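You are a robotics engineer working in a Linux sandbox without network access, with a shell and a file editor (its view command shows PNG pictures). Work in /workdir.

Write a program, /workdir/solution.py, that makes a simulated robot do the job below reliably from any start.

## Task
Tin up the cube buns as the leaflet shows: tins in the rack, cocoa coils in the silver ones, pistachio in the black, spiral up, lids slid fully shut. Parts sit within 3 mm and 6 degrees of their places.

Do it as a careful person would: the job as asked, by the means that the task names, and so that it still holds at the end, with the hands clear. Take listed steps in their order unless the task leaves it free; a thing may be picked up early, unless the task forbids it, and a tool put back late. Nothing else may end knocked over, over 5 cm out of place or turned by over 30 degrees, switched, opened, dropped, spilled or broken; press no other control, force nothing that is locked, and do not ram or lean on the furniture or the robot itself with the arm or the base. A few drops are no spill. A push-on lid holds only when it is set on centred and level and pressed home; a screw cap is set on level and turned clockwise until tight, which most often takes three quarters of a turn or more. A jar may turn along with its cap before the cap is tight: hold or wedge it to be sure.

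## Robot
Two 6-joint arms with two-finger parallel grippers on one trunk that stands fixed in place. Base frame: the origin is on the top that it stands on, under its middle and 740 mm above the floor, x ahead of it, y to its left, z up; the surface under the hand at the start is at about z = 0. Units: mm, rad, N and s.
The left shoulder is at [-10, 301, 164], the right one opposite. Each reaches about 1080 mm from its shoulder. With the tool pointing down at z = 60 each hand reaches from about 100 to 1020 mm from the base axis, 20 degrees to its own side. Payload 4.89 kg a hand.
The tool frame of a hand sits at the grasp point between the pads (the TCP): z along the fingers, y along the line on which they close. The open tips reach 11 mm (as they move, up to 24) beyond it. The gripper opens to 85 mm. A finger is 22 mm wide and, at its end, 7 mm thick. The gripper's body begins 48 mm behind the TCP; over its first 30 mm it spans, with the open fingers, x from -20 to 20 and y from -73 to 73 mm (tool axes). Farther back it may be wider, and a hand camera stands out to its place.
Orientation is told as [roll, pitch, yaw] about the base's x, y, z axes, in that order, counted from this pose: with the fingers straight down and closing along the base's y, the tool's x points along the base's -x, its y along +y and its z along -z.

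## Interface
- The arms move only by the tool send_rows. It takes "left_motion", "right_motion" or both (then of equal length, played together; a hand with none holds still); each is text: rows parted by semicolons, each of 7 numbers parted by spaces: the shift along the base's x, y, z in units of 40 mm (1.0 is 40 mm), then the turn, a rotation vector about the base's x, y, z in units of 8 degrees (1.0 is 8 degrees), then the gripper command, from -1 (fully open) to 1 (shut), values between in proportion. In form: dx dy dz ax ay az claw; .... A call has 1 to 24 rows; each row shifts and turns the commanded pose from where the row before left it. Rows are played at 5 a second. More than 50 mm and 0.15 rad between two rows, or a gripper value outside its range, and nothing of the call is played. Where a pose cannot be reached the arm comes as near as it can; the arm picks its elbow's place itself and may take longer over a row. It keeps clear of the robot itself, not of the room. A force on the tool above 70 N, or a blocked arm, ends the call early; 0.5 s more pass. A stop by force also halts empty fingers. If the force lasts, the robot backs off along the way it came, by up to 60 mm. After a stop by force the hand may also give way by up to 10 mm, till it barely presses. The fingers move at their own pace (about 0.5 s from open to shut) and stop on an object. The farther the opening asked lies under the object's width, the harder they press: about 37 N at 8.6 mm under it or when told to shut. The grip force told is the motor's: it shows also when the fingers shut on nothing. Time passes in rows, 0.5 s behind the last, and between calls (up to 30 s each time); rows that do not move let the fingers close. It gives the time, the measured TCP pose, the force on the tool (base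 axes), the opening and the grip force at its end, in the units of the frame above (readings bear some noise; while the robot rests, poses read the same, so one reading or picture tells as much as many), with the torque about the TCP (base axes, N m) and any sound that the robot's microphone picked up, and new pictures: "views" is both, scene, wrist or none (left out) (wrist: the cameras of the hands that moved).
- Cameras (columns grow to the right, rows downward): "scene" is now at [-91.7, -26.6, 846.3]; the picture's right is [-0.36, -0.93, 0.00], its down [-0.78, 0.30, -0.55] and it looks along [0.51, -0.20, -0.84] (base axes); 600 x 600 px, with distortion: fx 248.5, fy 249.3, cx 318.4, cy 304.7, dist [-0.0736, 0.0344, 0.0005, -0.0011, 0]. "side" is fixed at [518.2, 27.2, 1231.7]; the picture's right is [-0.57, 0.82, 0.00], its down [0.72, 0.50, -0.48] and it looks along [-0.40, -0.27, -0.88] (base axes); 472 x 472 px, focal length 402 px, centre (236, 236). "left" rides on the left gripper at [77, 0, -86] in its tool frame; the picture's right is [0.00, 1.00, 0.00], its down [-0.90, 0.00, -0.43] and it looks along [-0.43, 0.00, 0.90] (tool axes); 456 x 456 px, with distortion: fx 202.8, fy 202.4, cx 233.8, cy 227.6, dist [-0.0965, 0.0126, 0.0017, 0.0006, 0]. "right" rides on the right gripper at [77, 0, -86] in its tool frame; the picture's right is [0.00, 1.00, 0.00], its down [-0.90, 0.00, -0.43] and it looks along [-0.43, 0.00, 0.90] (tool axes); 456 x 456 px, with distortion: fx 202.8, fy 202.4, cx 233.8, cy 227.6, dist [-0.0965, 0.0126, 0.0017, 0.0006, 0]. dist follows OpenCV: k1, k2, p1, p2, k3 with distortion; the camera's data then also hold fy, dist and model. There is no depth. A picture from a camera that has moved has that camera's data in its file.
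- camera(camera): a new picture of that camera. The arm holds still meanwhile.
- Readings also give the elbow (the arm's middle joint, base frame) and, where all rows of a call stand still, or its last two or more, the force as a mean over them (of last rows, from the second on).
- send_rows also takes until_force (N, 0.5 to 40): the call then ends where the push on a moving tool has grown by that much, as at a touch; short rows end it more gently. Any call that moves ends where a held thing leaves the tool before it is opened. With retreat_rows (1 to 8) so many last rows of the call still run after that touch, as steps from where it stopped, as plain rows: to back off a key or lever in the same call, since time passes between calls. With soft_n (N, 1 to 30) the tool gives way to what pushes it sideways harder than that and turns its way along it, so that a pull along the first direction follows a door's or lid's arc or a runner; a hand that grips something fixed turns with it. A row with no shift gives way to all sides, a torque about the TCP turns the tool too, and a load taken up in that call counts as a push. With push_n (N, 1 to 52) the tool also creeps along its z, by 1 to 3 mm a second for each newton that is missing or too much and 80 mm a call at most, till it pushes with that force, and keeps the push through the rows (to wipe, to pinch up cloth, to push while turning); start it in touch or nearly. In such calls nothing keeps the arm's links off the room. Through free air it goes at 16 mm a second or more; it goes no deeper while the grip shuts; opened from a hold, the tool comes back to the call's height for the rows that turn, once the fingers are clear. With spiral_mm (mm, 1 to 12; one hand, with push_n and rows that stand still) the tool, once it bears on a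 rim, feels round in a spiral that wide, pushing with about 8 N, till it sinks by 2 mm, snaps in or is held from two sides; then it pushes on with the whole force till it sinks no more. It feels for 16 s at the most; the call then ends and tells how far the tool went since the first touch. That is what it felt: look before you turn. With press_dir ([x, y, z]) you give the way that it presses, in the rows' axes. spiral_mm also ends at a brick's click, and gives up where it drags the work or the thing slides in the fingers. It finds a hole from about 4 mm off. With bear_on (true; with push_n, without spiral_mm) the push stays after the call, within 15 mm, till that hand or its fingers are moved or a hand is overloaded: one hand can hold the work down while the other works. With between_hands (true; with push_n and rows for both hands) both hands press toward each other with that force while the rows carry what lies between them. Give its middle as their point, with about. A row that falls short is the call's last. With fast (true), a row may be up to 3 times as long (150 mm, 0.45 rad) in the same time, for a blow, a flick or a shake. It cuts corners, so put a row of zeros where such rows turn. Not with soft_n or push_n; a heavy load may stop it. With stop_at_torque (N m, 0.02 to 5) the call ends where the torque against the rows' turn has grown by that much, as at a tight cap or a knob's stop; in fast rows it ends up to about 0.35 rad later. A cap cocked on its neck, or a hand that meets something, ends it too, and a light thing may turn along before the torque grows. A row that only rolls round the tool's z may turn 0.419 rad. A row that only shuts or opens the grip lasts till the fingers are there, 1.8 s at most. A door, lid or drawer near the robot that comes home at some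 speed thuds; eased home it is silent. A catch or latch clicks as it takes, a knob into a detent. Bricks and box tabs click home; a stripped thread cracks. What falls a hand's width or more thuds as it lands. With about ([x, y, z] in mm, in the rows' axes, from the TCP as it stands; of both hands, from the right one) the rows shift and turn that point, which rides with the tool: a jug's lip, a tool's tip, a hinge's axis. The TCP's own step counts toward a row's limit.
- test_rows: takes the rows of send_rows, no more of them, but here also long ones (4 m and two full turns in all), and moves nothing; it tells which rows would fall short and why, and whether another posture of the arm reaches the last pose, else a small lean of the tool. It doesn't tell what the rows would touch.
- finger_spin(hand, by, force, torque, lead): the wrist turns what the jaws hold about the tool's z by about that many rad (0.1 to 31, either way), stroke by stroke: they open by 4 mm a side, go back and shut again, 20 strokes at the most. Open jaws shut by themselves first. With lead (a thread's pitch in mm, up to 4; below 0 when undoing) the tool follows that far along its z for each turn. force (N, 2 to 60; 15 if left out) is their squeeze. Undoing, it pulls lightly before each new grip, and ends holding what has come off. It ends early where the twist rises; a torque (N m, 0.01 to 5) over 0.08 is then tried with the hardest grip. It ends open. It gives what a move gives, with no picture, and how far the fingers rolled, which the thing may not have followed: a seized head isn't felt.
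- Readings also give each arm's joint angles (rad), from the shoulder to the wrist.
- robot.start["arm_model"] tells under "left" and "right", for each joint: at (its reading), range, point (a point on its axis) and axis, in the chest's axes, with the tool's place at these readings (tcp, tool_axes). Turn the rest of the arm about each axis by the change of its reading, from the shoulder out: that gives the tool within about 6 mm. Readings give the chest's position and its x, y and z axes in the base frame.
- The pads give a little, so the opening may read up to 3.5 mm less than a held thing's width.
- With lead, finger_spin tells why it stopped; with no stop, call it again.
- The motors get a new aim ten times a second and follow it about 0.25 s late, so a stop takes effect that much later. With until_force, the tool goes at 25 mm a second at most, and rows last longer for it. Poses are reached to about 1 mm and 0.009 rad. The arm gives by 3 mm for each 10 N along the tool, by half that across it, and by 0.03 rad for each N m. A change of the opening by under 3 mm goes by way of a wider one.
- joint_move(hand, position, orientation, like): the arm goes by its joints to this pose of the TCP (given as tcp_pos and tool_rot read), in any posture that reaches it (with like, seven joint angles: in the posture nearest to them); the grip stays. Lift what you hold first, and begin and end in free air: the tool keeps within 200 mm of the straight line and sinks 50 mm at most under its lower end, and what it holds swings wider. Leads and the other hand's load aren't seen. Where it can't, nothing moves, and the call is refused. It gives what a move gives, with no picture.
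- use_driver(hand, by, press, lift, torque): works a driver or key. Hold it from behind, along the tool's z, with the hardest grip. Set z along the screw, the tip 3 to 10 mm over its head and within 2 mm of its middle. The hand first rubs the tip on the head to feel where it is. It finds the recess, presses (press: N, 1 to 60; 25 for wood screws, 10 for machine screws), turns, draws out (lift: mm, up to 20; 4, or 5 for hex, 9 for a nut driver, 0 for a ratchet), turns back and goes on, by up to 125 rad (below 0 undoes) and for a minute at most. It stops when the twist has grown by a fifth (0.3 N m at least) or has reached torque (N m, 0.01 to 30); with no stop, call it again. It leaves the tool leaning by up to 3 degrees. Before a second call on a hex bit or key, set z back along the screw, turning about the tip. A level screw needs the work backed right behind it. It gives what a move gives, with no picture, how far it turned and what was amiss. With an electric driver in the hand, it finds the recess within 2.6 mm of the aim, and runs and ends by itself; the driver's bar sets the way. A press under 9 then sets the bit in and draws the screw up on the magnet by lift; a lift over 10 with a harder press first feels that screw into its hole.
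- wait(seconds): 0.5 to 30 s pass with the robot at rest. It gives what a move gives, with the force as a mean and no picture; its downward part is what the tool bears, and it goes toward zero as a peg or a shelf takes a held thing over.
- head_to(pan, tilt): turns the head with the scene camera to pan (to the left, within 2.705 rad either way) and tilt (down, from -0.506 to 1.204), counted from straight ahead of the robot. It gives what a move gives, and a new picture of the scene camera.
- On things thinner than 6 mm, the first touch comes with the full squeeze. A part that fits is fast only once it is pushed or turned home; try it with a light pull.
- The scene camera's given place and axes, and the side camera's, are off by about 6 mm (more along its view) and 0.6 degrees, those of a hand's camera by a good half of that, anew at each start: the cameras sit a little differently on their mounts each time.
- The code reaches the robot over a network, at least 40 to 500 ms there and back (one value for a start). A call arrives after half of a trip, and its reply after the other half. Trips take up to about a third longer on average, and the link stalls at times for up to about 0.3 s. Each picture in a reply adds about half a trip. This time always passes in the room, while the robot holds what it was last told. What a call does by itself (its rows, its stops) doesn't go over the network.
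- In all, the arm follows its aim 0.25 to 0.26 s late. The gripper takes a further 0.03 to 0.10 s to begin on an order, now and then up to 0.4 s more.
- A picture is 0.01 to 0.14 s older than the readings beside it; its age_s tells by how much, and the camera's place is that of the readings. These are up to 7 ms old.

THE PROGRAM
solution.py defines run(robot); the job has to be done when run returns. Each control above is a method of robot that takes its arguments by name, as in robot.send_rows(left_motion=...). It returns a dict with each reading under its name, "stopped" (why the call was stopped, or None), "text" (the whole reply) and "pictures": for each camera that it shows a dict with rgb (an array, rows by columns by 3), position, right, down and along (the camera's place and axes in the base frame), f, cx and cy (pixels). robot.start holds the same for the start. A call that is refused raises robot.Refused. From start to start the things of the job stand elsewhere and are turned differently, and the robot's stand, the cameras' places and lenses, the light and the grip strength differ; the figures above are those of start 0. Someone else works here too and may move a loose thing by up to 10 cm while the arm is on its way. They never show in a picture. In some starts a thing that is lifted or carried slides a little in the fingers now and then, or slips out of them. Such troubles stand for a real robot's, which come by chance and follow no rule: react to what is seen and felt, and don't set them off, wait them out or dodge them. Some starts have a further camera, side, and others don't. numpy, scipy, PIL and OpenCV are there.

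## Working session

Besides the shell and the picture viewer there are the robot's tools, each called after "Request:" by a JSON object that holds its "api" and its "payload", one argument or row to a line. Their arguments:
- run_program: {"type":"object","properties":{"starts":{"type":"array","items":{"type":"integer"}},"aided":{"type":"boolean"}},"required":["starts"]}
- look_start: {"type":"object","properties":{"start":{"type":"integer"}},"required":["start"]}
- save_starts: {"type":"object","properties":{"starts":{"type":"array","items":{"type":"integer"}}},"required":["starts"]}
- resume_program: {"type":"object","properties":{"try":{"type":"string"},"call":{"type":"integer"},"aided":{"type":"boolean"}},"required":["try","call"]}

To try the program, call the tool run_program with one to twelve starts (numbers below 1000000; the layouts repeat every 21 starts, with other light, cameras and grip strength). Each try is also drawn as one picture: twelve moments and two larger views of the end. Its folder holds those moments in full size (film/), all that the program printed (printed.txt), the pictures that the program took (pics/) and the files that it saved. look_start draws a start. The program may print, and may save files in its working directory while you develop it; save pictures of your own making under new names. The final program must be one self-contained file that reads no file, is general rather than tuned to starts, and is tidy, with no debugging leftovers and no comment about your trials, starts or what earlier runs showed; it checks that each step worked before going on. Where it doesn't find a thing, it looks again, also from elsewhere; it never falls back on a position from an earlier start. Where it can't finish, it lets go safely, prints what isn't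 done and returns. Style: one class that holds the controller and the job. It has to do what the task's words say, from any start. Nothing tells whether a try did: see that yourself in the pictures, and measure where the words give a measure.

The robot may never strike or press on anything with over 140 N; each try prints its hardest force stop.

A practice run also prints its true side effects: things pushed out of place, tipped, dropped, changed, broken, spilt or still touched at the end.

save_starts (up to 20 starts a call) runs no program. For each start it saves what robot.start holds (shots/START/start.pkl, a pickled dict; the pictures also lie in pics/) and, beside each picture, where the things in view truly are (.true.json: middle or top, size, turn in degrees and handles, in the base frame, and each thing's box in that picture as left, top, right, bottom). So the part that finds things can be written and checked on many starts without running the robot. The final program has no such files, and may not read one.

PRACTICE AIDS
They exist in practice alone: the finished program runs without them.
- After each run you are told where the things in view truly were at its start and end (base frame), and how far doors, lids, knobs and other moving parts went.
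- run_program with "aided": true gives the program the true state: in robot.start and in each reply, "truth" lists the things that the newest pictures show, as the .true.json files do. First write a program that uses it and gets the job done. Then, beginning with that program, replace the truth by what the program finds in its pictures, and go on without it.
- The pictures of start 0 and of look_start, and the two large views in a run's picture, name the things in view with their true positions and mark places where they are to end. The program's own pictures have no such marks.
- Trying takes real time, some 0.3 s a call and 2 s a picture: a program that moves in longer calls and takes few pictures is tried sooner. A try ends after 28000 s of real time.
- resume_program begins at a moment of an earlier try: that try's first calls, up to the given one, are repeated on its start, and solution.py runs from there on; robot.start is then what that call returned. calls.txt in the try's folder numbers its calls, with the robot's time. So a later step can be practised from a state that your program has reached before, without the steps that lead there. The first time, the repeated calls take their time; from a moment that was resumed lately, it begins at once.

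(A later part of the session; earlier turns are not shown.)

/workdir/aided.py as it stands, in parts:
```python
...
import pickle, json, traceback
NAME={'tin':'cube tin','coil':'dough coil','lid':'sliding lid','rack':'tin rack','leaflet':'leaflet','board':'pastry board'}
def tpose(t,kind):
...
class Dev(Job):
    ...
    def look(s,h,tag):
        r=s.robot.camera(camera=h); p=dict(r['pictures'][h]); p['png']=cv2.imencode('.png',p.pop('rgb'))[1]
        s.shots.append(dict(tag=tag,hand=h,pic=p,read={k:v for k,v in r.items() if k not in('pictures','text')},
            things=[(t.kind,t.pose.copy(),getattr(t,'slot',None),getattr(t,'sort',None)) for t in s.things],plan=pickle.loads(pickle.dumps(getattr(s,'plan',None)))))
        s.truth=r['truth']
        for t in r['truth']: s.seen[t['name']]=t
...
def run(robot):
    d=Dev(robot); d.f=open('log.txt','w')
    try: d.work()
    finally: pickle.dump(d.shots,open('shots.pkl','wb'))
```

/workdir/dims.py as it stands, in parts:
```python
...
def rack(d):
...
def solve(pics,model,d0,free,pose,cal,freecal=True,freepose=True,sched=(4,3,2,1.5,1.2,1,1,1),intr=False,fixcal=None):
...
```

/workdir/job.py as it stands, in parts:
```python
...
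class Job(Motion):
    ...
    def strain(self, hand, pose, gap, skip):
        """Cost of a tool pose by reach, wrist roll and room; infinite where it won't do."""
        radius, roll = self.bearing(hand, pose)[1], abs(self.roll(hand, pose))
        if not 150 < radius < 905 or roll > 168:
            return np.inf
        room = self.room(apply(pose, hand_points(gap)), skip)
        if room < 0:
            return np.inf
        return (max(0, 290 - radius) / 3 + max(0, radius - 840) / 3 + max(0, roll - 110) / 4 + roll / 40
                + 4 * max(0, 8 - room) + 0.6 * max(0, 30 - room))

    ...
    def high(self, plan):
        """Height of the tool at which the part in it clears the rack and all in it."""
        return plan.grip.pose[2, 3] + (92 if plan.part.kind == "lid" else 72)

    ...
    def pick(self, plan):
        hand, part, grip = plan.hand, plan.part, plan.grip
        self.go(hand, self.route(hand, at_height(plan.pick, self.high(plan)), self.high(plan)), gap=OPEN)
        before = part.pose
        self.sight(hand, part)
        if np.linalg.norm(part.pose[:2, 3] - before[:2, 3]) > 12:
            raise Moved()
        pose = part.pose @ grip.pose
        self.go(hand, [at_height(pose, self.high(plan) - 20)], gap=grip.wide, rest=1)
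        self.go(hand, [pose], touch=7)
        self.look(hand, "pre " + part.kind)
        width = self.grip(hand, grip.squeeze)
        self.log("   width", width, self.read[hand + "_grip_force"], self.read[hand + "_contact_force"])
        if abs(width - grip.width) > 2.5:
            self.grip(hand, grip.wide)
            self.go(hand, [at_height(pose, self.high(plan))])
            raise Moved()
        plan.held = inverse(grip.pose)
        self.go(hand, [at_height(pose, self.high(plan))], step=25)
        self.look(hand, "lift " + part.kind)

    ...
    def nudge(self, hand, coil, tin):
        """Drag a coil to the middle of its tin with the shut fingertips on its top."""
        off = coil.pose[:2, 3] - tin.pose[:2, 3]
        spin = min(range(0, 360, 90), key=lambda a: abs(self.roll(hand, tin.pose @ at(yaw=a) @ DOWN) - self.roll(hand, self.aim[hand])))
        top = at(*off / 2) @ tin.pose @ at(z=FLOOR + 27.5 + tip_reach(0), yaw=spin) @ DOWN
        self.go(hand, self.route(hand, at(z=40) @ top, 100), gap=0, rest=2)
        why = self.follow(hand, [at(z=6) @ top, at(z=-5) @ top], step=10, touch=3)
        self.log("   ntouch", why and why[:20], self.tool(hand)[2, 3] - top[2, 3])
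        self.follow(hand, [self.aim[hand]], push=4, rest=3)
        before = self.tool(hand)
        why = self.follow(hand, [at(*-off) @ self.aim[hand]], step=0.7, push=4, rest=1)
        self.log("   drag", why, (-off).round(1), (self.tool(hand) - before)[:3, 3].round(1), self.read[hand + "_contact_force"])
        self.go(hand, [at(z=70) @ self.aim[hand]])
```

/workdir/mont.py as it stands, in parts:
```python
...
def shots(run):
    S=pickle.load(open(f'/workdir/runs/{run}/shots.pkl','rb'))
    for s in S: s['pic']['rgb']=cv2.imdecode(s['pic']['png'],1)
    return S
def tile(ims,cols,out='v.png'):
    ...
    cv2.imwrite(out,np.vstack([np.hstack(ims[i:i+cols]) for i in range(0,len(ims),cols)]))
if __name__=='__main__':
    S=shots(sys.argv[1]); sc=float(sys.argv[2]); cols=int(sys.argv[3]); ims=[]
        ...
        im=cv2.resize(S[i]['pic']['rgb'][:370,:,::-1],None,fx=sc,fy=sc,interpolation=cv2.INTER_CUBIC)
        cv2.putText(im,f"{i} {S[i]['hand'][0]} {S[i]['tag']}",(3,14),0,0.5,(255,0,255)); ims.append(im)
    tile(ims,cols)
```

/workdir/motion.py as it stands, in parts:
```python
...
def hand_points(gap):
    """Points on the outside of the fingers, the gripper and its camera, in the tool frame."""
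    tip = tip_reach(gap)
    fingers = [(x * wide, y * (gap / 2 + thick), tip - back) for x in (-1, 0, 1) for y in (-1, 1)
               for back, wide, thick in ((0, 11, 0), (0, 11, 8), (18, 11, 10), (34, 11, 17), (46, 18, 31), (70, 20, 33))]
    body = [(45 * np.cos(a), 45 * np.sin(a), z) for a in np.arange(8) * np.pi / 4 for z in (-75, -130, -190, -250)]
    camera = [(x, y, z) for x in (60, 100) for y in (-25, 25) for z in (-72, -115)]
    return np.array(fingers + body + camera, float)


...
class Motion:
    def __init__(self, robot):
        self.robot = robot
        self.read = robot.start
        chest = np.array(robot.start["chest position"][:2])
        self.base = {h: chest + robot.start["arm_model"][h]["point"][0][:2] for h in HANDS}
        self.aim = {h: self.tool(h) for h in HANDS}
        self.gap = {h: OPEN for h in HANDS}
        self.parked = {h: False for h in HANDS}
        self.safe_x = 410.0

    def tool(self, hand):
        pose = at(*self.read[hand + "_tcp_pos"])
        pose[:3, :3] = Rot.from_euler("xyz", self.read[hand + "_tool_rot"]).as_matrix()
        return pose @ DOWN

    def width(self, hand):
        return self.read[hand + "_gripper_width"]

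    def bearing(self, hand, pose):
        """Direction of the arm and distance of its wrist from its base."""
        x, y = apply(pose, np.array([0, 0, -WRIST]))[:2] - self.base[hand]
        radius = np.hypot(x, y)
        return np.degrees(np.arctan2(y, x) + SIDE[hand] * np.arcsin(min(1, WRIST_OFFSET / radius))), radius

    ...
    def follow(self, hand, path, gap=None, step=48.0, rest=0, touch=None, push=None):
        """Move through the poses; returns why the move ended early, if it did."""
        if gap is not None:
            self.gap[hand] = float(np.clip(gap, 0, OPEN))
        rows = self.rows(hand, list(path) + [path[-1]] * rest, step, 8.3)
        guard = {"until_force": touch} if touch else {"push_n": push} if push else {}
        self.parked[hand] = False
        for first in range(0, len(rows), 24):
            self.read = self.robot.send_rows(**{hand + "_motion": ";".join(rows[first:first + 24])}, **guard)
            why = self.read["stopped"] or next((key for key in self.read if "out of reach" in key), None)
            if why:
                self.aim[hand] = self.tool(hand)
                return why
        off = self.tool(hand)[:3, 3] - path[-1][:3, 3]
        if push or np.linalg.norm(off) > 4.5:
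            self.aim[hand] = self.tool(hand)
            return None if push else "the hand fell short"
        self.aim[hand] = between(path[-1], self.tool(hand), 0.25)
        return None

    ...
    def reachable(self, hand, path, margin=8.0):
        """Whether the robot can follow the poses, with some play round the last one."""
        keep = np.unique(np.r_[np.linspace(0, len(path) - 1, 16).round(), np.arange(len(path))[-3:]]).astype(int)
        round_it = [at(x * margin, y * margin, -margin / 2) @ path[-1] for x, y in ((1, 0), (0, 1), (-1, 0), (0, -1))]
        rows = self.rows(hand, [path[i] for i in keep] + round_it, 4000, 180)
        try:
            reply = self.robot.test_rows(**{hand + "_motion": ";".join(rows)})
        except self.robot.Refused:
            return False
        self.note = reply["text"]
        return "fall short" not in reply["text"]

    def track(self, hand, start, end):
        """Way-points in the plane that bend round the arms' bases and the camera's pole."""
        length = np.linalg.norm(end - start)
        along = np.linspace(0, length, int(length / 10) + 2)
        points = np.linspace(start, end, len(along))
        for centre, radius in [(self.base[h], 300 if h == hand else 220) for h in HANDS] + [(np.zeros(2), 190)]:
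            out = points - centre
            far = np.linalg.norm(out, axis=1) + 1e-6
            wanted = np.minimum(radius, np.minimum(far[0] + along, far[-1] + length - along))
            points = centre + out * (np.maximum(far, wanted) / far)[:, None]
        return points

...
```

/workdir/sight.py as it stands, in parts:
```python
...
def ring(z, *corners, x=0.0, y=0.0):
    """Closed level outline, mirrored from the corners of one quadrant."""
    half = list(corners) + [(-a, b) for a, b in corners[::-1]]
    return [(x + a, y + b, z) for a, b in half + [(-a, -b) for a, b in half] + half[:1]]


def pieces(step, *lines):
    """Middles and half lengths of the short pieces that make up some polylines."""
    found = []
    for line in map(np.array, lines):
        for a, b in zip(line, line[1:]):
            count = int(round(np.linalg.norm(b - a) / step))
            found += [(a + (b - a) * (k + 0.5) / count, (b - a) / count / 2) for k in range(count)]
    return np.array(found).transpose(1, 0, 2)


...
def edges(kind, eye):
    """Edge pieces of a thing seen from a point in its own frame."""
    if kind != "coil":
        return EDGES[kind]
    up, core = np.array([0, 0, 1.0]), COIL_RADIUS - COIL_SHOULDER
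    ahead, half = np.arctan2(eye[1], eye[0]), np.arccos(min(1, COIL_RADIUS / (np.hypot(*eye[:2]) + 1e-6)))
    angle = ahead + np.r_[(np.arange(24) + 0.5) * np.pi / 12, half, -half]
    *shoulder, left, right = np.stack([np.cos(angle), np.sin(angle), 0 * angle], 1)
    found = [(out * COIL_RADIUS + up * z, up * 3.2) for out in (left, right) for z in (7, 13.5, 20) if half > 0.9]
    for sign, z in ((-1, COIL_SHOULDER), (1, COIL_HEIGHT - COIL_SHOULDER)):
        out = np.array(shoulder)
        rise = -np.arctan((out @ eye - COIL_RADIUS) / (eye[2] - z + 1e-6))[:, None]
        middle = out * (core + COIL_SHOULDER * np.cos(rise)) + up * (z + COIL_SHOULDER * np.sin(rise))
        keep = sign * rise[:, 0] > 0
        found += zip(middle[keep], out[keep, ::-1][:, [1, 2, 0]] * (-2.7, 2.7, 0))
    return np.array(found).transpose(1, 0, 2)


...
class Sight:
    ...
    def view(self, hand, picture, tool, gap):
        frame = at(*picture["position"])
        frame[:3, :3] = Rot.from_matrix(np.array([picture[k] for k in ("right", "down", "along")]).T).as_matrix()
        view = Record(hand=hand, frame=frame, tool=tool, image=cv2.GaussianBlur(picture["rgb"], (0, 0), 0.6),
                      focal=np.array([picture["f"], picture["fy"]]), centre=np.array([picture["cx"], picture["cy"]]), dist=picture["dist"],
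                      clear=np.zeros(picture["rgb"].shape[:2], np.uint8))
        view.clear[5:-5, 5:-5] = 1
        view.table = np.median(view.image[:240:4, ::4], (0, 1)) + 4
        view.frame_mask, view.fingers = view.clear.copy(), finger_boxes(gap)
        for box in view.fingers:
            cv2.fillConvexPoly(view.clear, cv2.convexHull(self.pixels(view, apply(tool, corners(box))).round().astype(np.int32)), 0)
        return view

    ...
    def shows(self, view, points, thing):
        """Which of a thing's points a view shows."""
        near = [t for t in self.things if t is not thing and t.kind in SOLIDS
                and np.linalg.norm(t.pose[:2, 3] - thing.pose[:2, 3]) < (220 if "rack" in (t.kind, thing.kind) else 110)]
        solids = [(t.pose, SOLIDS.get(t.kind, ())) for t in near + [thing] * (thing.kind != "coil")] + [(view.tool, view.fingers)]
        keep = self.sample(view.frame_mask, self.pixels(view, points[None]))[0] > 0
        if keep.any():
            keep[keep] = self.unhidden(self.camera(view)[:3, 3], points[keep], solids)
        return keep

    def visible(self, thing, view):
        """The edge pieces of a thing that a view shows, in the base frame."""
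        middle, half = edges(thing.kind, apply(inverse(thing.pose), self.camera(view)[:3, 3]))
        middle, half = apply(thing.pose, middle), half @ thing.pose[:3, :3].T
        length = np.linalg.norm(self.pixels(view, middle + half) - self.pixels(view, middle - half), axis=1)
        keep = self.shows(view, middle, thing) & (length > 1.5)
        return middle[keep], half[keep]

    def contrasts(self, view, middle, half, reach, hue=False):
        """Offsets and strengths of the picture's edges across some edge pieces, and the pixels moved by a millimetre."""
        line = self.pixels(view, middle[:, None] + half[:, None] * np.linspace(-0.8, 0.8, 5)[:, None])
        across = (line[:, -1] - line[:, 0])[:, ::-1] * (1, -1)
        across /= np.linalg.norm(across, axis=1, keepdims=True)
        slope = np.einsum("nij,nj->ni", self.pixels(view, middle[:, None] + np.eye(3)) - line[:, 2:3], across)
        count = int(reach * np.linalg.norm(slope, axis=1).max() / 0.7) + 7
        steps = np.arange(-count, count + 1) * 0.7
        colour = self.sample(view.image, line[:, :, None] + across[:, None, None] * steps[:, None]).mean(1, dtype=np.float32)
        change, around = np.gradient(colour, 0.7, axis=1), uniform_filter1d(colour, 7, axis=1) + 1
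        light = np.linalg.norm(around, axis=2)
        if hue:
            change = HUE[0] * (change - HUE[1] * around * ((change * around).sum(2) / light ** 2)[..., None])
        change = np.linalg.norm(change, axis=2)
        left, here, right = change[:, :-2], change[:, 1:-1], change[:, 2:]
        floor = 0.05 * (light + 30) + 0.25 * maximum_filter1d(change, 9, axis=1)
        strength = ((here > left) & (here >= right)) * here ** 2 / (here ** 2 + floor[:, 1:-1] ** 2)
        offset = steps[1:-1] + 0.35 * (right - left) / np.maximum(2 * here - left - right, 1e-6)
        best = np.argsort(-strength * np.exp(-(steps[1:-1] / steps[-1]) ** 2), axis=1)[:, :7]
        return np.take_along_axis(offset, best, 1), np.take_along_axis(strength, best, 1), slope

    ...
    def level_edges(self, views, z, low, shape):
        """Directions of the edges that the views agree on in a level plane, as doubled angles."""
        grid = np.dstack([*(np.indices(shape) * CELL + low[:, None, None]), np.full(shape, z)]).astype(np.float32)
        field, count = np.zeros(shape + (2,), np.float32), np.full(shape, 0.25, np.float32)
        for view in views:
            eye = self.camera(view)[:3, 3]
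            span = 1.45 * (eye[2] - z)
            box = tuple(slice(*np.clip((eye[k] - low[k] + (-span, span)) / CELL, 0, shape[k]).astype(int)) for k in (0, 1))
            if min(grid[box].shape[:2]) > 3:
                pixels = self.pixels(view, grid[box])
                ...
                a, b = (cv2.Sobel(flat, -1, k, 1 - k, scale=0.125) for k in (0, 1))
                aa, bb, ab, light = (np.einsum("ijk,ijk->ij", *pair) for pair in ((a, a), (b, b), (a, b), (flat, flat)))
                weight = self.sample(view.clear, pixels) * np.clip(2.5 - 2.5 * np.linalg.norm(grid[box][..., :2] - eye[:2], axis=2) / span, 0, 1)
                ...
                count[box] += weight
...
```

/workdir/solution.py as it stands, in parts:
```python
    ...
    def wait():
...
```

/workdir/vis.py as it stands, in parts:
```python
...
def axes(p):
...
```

View /workdir/v.png

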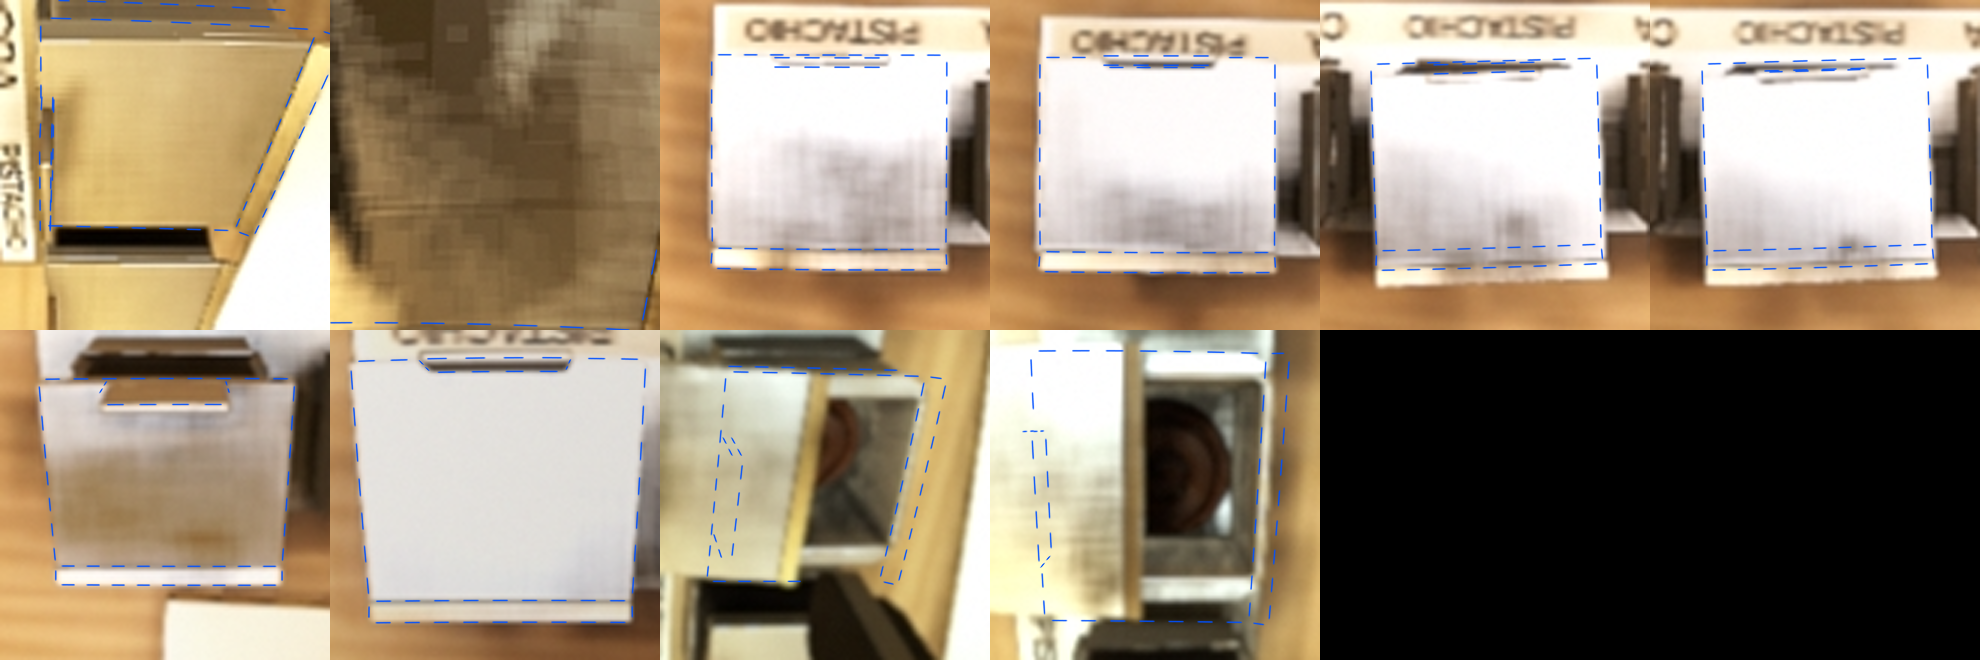

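```bash
cd /workdir; mkdir -p old; cp motion.py job.py aided.py sight.py off.py old/; cat > buns.py <<'E'
"""Tin up the cube buns: four tins into the rack, a dough coil into each, and a lid slid onto each.

All things are found by fitting edge models to the pictures of the hand cameras, which are
calibrated on the rack first. Poses are 4 x 4 matrices in the base frame, in mm; angles are in degrees.
"""
from itertools import product
from types import SimpleNamespace as Record

import cv2
import numpy as np
from scipy.ndimage import maximum_filter, maximum_filter1d, uniform_filter1d
from scipy.spatial.transform import Rotation


def at(x=0.0, y=0.0, z=0.0, yaw=0.0):
    c, s = np.cos(np.radians(yaw)), np.sin(np.radians(yaw))
    return np.array([[c, -s, 0, x], [s, c, 0, y], [0, 0, 1, z], [0, 0, 0, 1.0]])


def turned(x=0.0, y=0.0, z=0.0):
    pose = np.eye(4)
    pose[:3, :3] = cv2.Rodrigues(np.radians([x, y, z]).astype(float))[0]
    return pose


def at_height(pose, z):
    return at(z=z - pose[2, 3]) @ pose


def apply(pose, points):
    return np.asarray(points) @ pose[:3, :3].T + pose[:3, 3]


def inverse(pose):
    return np.linalg.inv(pose)


def size(vectors):
    return np.linalg.norm(vectors, axis=-1)


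def wrap(angle, period=360.0):
    return (angle + period / 2) % period - period / 2


def split(pose):
    """Lean (a level rotation vector) and yaw of a pose."""
    x, y, z = pose[:3, 2]
    towards = np.arctan2(y, x)
    lean = np.degrees(np.arctan2(np.hypot(x, y), z)) * np.array([-np.sin(towards), np.cos(towards), 0])
    flat = turned(*-lean) @ pose
    return lean, np.degrees(np.arctan2(flat[1, 0], flat[0, 0]))


def tilt(pose):
    return np.degrees(np.arccos(np.clip(pose[2, 2], -1, 1)))


def change(start, end):
    """Shift and rotation vector from one pose to another."""
    return end[:3, 3] - start[:3, 3], Rotation.from_matrix(end[:3, :3] @ start[:3, :3].T).as_rotvec(degrees=True)


def about(point, turn):
    return at(*point) @ turn @ at(*-np.asarray(point))


def corners(*boxes):
    return np.array([corner for box in boxes for corner in product(*zip(*box))], float)


def ring(z, *quadrant, x=0.0, y=0.0):
    """Closed level outline, mirrored from the corners of one quadrant."""
    half = list(quadrant) + [(-a, b) for a, b in quadrant[::-1]]
    return [(x + a, y + b, z) for a, b in half + [(-a, -b) for a, b in half] + half[:1]]


def pieces(step, *lines):
    """Middles and half lengths of the short pieces that make up some polylines."""
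    found = []
    for line in map(np.array, lines):
        for a, b in zip(line, line[1:]):
            count = int(round(size(b - a) / step))
            found += [(a + (b - a) * (k + 0.5) / count, (b - a) / count / 2) for k in range(count)]
    return np.array(found).transpose(1, 0, 2)


def walls(inner, outer, low, high, x=0.0, y=0.0):
    sides = ((inner, outer), (-outer, -inner))
    return ([((x + a, y - outer, low), (x + b, y + outer, high)) for a, b in sides]
            + [((x - outer, y + a, low), (x + outer, y + b, high)) for a, b in sides])


# The robot
HANDS = ("left", "right")
SIDE = {"left": 1, "right": -1}
DOWN = np.diag([-1.0, 1.0, -1.0, 1.0])
UP = np.array([0, 0, 1.0])
OPEN = 85.0
WRIST, WRIST_LINK, WRIST_OFFSET, WRIST_RADIUS = 242.0, 100.0, 133.0, 62.0
SURVEY = ((270, 720, 30), (450, 600, 0), (450, 380, 0), (450, 130, 0), (430, -120, 0), (330, -330, 0), (210, -130, 0), (210, 110, 0))
RACK_VIEWS = ((-90, 40, 90), (90, 40, 90), (60, 9, 0), (-60, 9, 180), (0, -10, 40), (0, -10, 140))
ABOVE_ALL = 310.0

# The things. Sort 0 is silver or cocoa, sort 1 is black or pistachio; the slots take them in turn.
KINDS = ("tin", "coil", "lid")
SLOTS = [at(x, 9, 3) for x in (-132, -44, 44, 132)]
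RIM, FLOOR, LID_FOOT, LID_START = 56.0, 4.0, 51.0, -49.0
COIL_RADIUS, COIL_HEIGHT, COIL_SHOULDER, SPIRAL_PITCH, SPIRAL_HEIGHT = 21.2, 27.1, 4.2, 9.3, 25.2
MIDDLE = {"tin": (0, 0, 28), "coil": (0, 0, 13.5), "lid": (0, -4, 4), "rack": (0, 0, 12), "leaflet": (0, 0, 0)}
EDGES = {
    "tin": pieces(9, ring(56.1, (32, 20.3), (27, 27.7)), ring(56.1, (25.5, 23.5), (23.5, 25.5)), ring(5, (24.4, 24.4)),
                  ring(1.5, (27.9, 25.5), (25.5, 27.9)), *([(x, y, 3), (x, y, 51)] for x in (-27, 27) for y in (-27, 27))),
    "lid": pieces(8, ring(6.8, (34.9, 29), y=-2.5), [(-34.9, 26.5, 6.8), (-34.9, 31.8, 9.2), (34.9, 31.8, 9.2), (34.9, 26.5, 6.8)],
                  *([(x, -31.5, 0), (x, 23, 0)] for x in (-34.8, 34.8)), [(-16, -28.5, 7.6), (16, -28.5, 7.6)],
                  *([(-16, y, 7), (-16, y, 24.7), (16, y, 24.7), (16, y, 7)] for y in (-31.2, -28.7))),
    "rack": pieces(14, ring(3.3, (179.5, 46.5)), *(ring(z, (a, b), (b, a), x=slot[0, 3], y=slot[1, 3]) for slot in SLOTS
                                                   for z, a, b in ((28.3, 31.1, 27), (3.3, 29.15, 26)))),
    "leaflet": pieces(25, ring(0, (210, 148.5), y=148.5)),
}
OPAQUE = {
    "tin": walls(25.8, 27.8, 1, 56) + [((-27, -27, 1), (27, 27, 4)), ((26, -22, 54), (32, 22, 56)), ((-32, -22, 54), (-26, 22, 56))],
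    "coil": [((-19, -10, 0), (19, 10, 26)), ((-10, -19, 0), (10, 19, 26)), ((-15, -15, 0), (15, 15, 26))],
    "lid": [((-35, -31.5, 5), (35, 27, 6.8)), ((-16, -31.5, 5), (16, -28.5, 25)),
            ((33, -31.5, 0), (35, 23, 6)), ((-35, -31.5, 0), (-33, 23, 6))],
    "rack": [box for slot in SLOTS for box in walls(29.2, 31.1, 3, 28, *slot[:2, 3])],
}
BULK = {
    "tin": [((-32, -28, 0), (32, 28, 56))],
    "coil": [((-21, -9, 0), (21, 9, 27)), ((-9, -21, 0), (9, 21, 27)), ((-16, -16, 0), (16, 16, 27))],
    "lid": [((-35, -31.5, 0), (35, 31.5, 9)), ((-16, -31.5, 0), (16, -28.5, 25))],
    "rack": [((-180, -47, 0), (180, 47, 3)), ((-164, -23, 0), (164, 41, 29))],
    "leaflet": [((-210, 0, -150), (210, 297, 0))],
    "pole": [((-50, -48, 0), (48, 48, 55)), ((-110, -27, 92), (73, 27, 112)), ((-60, -25, 0), (15, 25, 500))],
    "base": [((-72, -45, 0), (72, 45, 60)), ((-45, -72, 0), (45, 72, 60)), ((-56, -56, 0), (56, 56, 230))],
}
# The ways in which a thing can lie, the usual one first, each with the turns about the vertical to try.
RESTS = {
    "tin": [(at(), np.arange(0, 180, 7.5)), (turned(x=180), np.arange(0, 180, 7.5)),
            (turned(x=90), np.arange(0, 360, 7.5)), (turned(y=86), np.arange(0, 360, 7.5))],
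    "coil": [(at(), [0]), (turned(x=90), np.arange(0, 180, 12))],
    "lid": [(at(), np.arange(0, 360, 7.5)), (turned(x=194), np.arange(0, 360, 7.5)), (turned(x=90), np.arange(0, 360, 7.5))],
    "rack": [(at(), np.arange(-120, -60, 1.5))],
    "leaflet": [(turned(x=63.1), np.arange(-110, -70, 1.0))],
}

# Fitting: the spread allowed along and about three axes, and the score of a believable fit.
FIXED, SLIDING, SHIFTING, FREE = (0,) * 6, (20, 20, 0, 0, 0, 20), (20, 20, 20, 0, 0, 0), (20, 20, 10, 10, 10, 20)
IN_FINGERS, MOUNT_PLAY = (6, 1, 6, 0, 8, 0.5), (3, 3, 6, 0.4, 0.4, 0.4)
GOOD = 0.62
CELL = 2.5


def edges(kind, eye):
    """Edge pieces of a thing seen from a point in its own frame."""
    if kind != "coil":
        return EDGES[kind]
    spread = np.arccos(min(1, COIL_RADIUS / (size(eye[:2]) + 1e-6)))
    angle = np.arctan2(eye[1], eye[0]) + np.r_[spread, -spread, (np.arange(24) + 0.5) * np.pi / 12]
    flanks, out = np.split(np.stack([np.cos(angle), np.sin(angle), 0 * angle], 1), [2])
    found = [(flank * COIL_RADIUS + UP * z, UP * 3.2) for flank in flanks for z in (7, 13.5, 20) if spread > 0.9]
    for sign, z in ((-1, COIL_SHOULDER), (1, COIL_HEIGHT - COIL_SHOULDER)):
        rise = -np.arctan((out @ eye - COIL_RADIUS) / (eye[2] - z + 1e-6))[:, None]
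        middle = out * (COIL_RADIUS - COIL_SHOULDER * (1 - np.cos(rise))) + UP * (z + COIL_SHOULDER * np.sin(rise))
        keep = sign * rise[:, 0] > 0
        found += zip(middle[keep], 2.7 * np.cross(UP, out)[keep])
    return np.array(found).transpose(1, 0, 2)


def grounded(kind, pose):
    """The pose, raised or lowered till the thing touches the table."""
    return pose if kind == "leaflet" else at(z=-apply(pose, corners(*BULK[kind]))[:, 2].min()) @ pose


def centre(thing):
    return apply(thing.pose, MIDDLE[thing.kind])


def tip_reach(gap):
    return np.interp(gap, [0, 15, 34, 43, 56, 70, 85], [24, 24.6, 23.1, 22.3, 19.9, 16, 10.9])


def finger_boxes(gap):
    """What hides the view of a hand's camera, in the tool frame."""
    tip = tip_reach(gap)
    return [((-22, -75, -75), (22, 75, -54))] + [
        np.sort([(-wide, side * (gap / 2 + inner), tip - far), (wide, side * (gap / 2 + outer), tip - near)], axis=0)
        for side in (-1, 1) for near, far, wide, inner, outer in ((-1, 38, 11.5, 0.5, 9), (20, 55, 13, 6, 19), (48, 75, 19, 4, 34))]


def hand_points(gap):
    """Points on the outside of the fingers, the gripper and its camera, in the tool frame."""
    tip = tip_reach(gap)
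    fingers = [(x * wide, y * (gap / 2 + thick), tip - back) for x in (-1, 0, 1) for y in (-1, 1)
               for back, wide, thick in ((0, 11, 0), (0, 11, 8), (18, 11, 10), (34, 11, 17), (46, 18, 31), (70, 20, 33))]
    body = [(x, y, z) for x, y, _ in ring(0, (42, 17), (17, 42))[1:] for z in (-75, -130, -190)]
    return np.r_[fingers, body, corners(((60, -25, -115), (100, 25, -72)))]


class Baker:
    """Moves the arms, finds the things and does the job. A step that fails raises RuntimeError."""

    def __init__(self, robot):
        self.robot = robot
        self.read = robot.start
        chest = np.array(robot.start["chest position"][:2])
        self.base = {hand: chest + robot.start["arm_model"][hand]["point"][0][:2] for hand in HANDS}
        self.aim = {hand: self.tool(hand) for hand in HANDS}
        self.gap = {hand: OPEN for hand in HANDS}
        self.parked = {hand: False for hand in HANDS}
        self.rig = {hand: inverse(self.frame(robot.start["pictures"][hand])) @ self.tool(hand) for hand in HANDS}
        self.mount = {hand: at() for hand in HANDS}
        self.sharpness = {hand: 0.55 for hand in HANDS}
        self.hand = HANDS[0]
        self.things = [Record(kind="pole", pose=at(), slot=None)] + [Record(kind="base", pose=at(*self.base[h]), slot=None) for h in HANDS]
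        self.rack = None
        self.spots = []
        self.spoiled = []
        self.safe_x = 400.0

    # ---------------------------------------------------------------- Moving

    def tool(self, hand):
        pose = at(*self.read[hand + "_tcp_pos"])
        pose[:3, :3] = Rotation.from_euler("xyz", self.read[hand + "_tool_rot"]).as_matrix()
        return pose @ DOWN

    def width(self):
        return self.read[self.hand + "_gripper_width"]

    def bearing(self, hand, pose):
        """Direction of the arm and distance of its wrist from its base."""
        x, y = apply(pose, (0, 0, -WRIST))[:2] - self.base[hand]
        radius = np.hypot(x, y)
        return np.degrees(np.arctan2(y, x) + SIDE[hand] * np.arcsin(min(1, WRIST_OFFSET / radius))), radius

    def roll(self, hand, pose):
        return wrap(split(pose @ DOWN)[1] - self.bearing(hand, pose)[0])

    def posed(self, place, lean=(0, 0, 0), roll=0.0):
        pose = at(*place) @ turned(*lean)
        return pose @ at(yaw=self.bearing(self.hand, pose @ DOWN)[0] + roll) @ DOWN

    def rows(self, path, step, turn):
        rows, claw = [], 1 - 2 * self.gap[self.hand] / OPEN
        for start, end in zip([self.aim[self.hand]] + path, path):
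            shift, spin = change(start, end)
            count = int(max(1, np.ceil(size(shift) / step), np.ceil(size(spin) / turn)))
            rows += [" ".join(f"{value:.5f}" for value in (*shift / count / 40, *spin / count / 8, claw))] * count
        return rows

    def follow(self, *path, gap=None, step=48.0, rest=0, **guard):
        """Move the working hand through the poses; returns why the move ended early, if it did."""
        hand, path = self.hand, list(path) or [self.aim[self.hand]]
        if gap is not None:
            self.gap[hand] = float(np.clip(gap, 0, OPEN))
        rows = self.rows(path + path[-1:] * rest, step, 8.3)
        self.parked[hand] = False
        for first in range(0, len(rows), 24):
            self.read = self.robot.send_rows(**{hand + "_motion": ";".join(rows[first:first + 24])}, **guard)
            why = self.read["stopped"] or next((key for key in self.read if "out of reach" in key), None)
            if why or "push_n" in guard:
                self.aim[hand] = self.tool(hand)
                return why
        shift, spin = change(path[-1], self.tool(hand))
        trust = 1.0 if size(shift) > 12 else 0.25
        self.aim[hand] = at(*shift * trust) @ about(path[-1][:3, 3], turned(*spin * trust)) @ path[-1]
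        return "the hand fell short" if size(shift) > 12 else None

    def go(self, *path, **how):
        why = self.follow(*path, **how)
        if why:
            raise RuntimeError(why)

    def shift(self, x=0.0, y=0.0, z=0.0, **how):
        return self.follow(at(x, y, z) @ self.aim[self.hand], **how)

    def settle(self, goal, within=0.8):
        """Bring the measured pose, not just the aim, to the goal; a touch ends it."""
        why = self.follow(goal, until_force=7)
        for _ in range(4):
            miss = change(self.tool(self.hand), goal)[0]
            if why or size(miss) < within:
                break
            why = self.shift(*0.7 * miss, until_force=7)
        return why

    def track(self, start, end):
        """Way-points in the plane that bend round the arms' bases and the camera's pole."""
        along = np.linspace(0, size(end - start), int(size(end - start) / 10) + 2)
        points = np.linspace(start, end, len(along))
        for middle, radius in [(self.base[h], 300 if h == self.hand else 220) for h in HANDS] + [(np.zeros(2), 190)]:
            far = size(points - middle) + 1e-6
            wanted = np.minimum(radius, np.minimum(far[0] + along, far[-1] + along[-1] - along))
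            points = middle + (points - middle) * (np.maximum(far, wanted) / far)[:, None]
        return points

    def route(self, goal, height, start=None):
        """Poses up to the height, across in front of the leaflets and down to the goal."""
        hand = self.hand
        start = self.aim[hand] if start is None else start
        first, last = (at_height(pose, max(height, pose[2, 3])) for pose in (start, goal))
        a, b = (at(x=min(0, self.safe_x - pose[0, 3]) * (pose[2, 3] < ABOVE_ALL - 10)) @ pose for pose in (first, last))
        path = [first, a]
        if size(change(first, last)[0]) < 130 and size(change(first, last)[1]) < 20:
            path = [first]
        else:
            points = self.track(a[:2, 3], b[:2, 3])
            along = np.r_[0, np.cumsum(size(np.diff(points, axis=0)) + 1e-6)]
            leans, rolls = [split(pose @ DOWN)[0] for pose in (a, b)], [self.roll(hand, pose) for pose in (a, b)]
            swing = np.hypot(rolls[1] - rolls[0] + self.bearing(hand, b)[0] - self.bearing(hand, a)[0], size(leans[1] - leans[0]))
            for t in np.linspace(0, 1, int(max(along[-1] / 44, swing / 7.5)) + 2)[1:]:
                place = [np.interp(t * along[-1], along, points[:, k]) for k in (0, 1)] + [a[2, 3] + t * (b[2, 3] - a[2, 3])]
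                path.append(self.posed(place, leans[0] + t * (leans[1] - leans[0]), rolls[0] + t * (rolls[1] - rolls[0])))
        path += [last, goal]
        return [pose for pose, before in zip(path, [start] + path) if not np.allclose(pose, before, atol=1e-3)] or [goal]

    def travel(self, goal, height=0.0, **how):
        """Go to a pose in free air; where the arm cuts a bend short, go on from there."""
        for _ in range(3):
            why = self.follow(*self.route(goal, height), **how)
            if not why or self.read["stopped"]:
                break
        if why:
            raise RuntimeError(why)

    def reachable(self, goal, height=0.0):
        """Whether the robot says that it can get to a pose, with some play there and at the height over it."""
        top = at_height(goal, max(height, goal[2, 3]))
        path = self.route(top, height)
        path = [path[i] for i in np.unique(np.linspace(0, len(path) - 1, 15).round().astype(int))]
        path += [at(x, y, z) @ pose for pose, z in ((top, 4), (goal, -4)) for x, y in ((8, 0), (0, 8), (-8, 0), (0, -8))]
        try:
            return "fall short" not in self.robot.test_rows(**{self.hand + "_motion": ";".join(self.rows(path, 4000, 180))})["text"]
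        except self.robot.Refused:
            return False

    def swung(self, angle):
        return self.posed((*self.base[self.hand] + 380 * at(yaw=SIDE[self.hand] * angle)[:2, 0], ABOVE_ALL + 20))

    def use(self, hand):
        """Swing the other arm round to the back and this one to the front."""
        self.hand = other = HANDS[hand == "left"]
        if not self.parked[other]:
            x, y = self.aim[other][:2, 3] - self.base[other]
            angle = np.clip(np.degrees(np.arctan2(SIDE[other] * y, x)), -40, 146)
            self.travel(self.swung(angle), 110, gap=OPEN)
            self.go(*map(self.swung, np.linspace(angle, 146, int((146 - angle) / 7) + 2)[1:]))
            self.parked[other] = True
        self.hand = hand
        if self.parked[hand]:
            self.go(*map(self.swung, np.linspace(146, 0, 22)[1:]))

    # ---------------------------------------------------------------- Seeing

    def frame(self, picture):
        frame = at(*picture["position"])
        frame[:3, :3] = Rotation.from_matrix(np.transpose([picture[axis] for axis in ("right", "down", "along")])).as_matrix()
        return frame

    def look(self):
        """A view from the working hand's camera."""
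        picture = self.robot.camera(camera=self.hand)["pictures"][self.hand]
        frame, image = self.frame(picture), cv2.GaussianBlur(np.ascontiguousarray(picture["rgb"]), (0, 0), 0.6)
        view = Record(hand=self.hand, frame=frame, tool=frame @ self.rig[self.hand], image=image, fingers=finger_boxes(self.width()),
                      focal=np.array([picture["f"], picture["fy"]]), centre=np.array([picture["cx"], picture["cy"]]),
                      dist=picture["dist"], table=np.median(image[:240:4, ::4], (0, 1)) + 4,
                      clear=np.pad(np.ones(np.subtract(image.shape[:2], 10), np.uint8), 5))
        for box in view.fingers:
            cv2.fillConvexPoly(view.clear, cv2.convexHull(self.pixels(view, apply(view.tool, corners(box))).round().astype(np.int32)), 0)
        return view

    def camera(self, view):
        return view.frame @ self.mount[view.hand]

    def eye(self, view):
        return self.camera(view)[:3, 3]

    def pixels(self, view, points):
        local = apply(inverse(self.camera(view)).astype(points.dtype), points)
        x, y = (np.clip(local[..., k] / np.maximum(local[..., 2], 1), -3, 3) for k in (0, 1))
        k1, k2, p1, p2 = map(float, view.dist[:4])
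        square = np.minimum(x * x + y * y, 3)
        scale = 1 + square * (k1 + square * k2) + 2 * (p1 * y + p2 * x)
        return np.stack([x * scale + p2 * square, y * scale + p1 * square], -1) * view.focal + view.centre

    def sample(self, picture, pixels):
        flat = pixels.reshape(-1, pixels.shape[-2], 2).astype(np.float32)
        return cv2.remap(picture, flat, None, cv2.INTER_LINEAR).reshape(pixels.shape[:-1] + picture.shape[2:])

    def unhidden(self, eye, points, pose, boxes):
        """Which points can be seen from the eye past the boxes of a thing in this pose."""
        back, boxes = inverse(pose), np.reshape(boxes, (-1, 2, 3))
        start = apply(back, points)[:, None]
        ray = apply(back, eye) - start + 1e-9
        a, b = (boxes[:, 0] + 0.3 - start) / ray, (boxes[:, 1] - 0.3 - start) / ray
        return ~(np.maximum(np.minimum(a, b).max(-1), 0) < np.minimum(np.maximum(a, b).min(-1), 1)).any(1)

    def shows(self, view, points, thing):
        """Which of a thing's points a view shows."""
        pixels = self.pixels(view, points)
        keep = ((pixels > 5) & (pixels < np.subtract(view.image.shape[1::-1], 6))).all(1)
        near = [t for t in self.things if t is not thing and t.kind in OPAQUE
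                and size((t.pose - thing.pose)[:2, 3]) < (220 if "rack" in (t.kind, thing.kind) else 110)]
        if thing.kind in OPAQUE and thing.kind != "coil":
            near.append(thing)
        for pose, boxes in [(view.tool, view.fingers)] + [(t.pose, OPAQUE[t.kind]) for t in near]:
            if keep.any():
                keep[keep] = self.unhidden(self.eye(view), points[keep], pose, boxes)
        return keep

    def visible(self, thing, view):
        """The edge pieces of a thing that a view shows, in the base frame."""
        middle, half = edges(thing.kind, apply(inverse(thing.pose), self.eye(view)))
        middle, half = apply(thing.pose, middle), half @ thing.pose[:3, :3].T
        keep = self.shows(view, middle, thing) & (size(self.pixels(view, middle + half) - self.pixels(view, middle - half)) > 1.5)
        return middle[keep], half[keep]

    def contrasts(self, view, middle, half, reach, by_hue):
        """Offsets and strengths of the picture's edges across some edge pieces, and the pixels that they move for each mm."""
        line = self.pixels(view, middle[:, None] + half[:, None] * np.linspace(-0.8, 0.8, 5)[:, None])
        across = (line[:, -1] - line[:, 0])[:, ::-1] * (1, -1)
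        across /= size(across)[:, None]
        slope = np.einsum("nij,nj->ni", self.pixels(view, middle[:, None] + np.eye(3)) - line[:, 2:3], across)
        count = int(reach * size(slope).max() / 0.7) + 7
        steps = np.arange(-count, count + 1) * 0.7
        colour = self.sample(view.image, line[:, :, None] + across[:, None, None] * steps[:, None]).mean(1, dtype=np.float32)
        rise, around = np.gradient(colour, 0.7, axis=1), uniform_filter1d(colour, 7, axis=1) + 1
        if by_hue:
            rise = 1.7 * rise - around * ((rise * around).sum(2) / size(around) ** 2)[..., None]
        rise = size(rise)
        floor = 0.05 * (size(around) + 30) + 0.25 * maximum_filter1d(rise, 9, axis=1)
        left, here, right = rise[:, :-2], rise[:, 1:-1], rise[:, 2:]
        strength = ((here > left) & (here >= right)) * here ** 2 / (here ** 2 + floor[:, 1:-1] ** 2)
        offset = steps[1:-1] + 0.35 * (right - left) / np.maximum(2 * here - left - right, 1e-6)
        best = np.argsort(-strength * np.exp(-(steps[1:-1] / steps[-1]) ** 2), axis=1)[:, :7]
        return np.take_along_axis(offset, best, 1), np.take_along_axis(strength, best, 1), slope

    def fit(self, group, views, play, reach=3.0, axes=at(), mount_play=FIXED):
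        """Move a group of things as a whole till its edges lie on those in the views; returns how well they do.

        The edges may be off by the reach at first. With some play in the mounts, the cameras are calibrated too."""
        spread, total = np.array(play + mount_play * 2, float), np.zeros(18)
        for width in np.geomspace(reach, 1.0, 3):
            pivot = at(*centre(group[0]) - axes[:3, 3]) @ axes
            rows = []
            for view in views:
                middle, half = np.concatenate([self.visible(thing, view) for thing in group], axis=1)
                if len(middle) > 3:
                    offset, strength, slope = self.contrasts(view, middle, half, 2 * width, group[0].kind == "coil")
                    effect = np.zeros((len(middle), 3, 6))
                    for column, frame, sign in ((0, pivot, 1), (1 + HANDS.index(view.hand), self.camera(view), -1)):
                        local = sign * slope @ frame[:3, :3]
                        effect[:, column] = np.c_[local, np.radians(np.cross(apply(inverse(frame), middle), local))]
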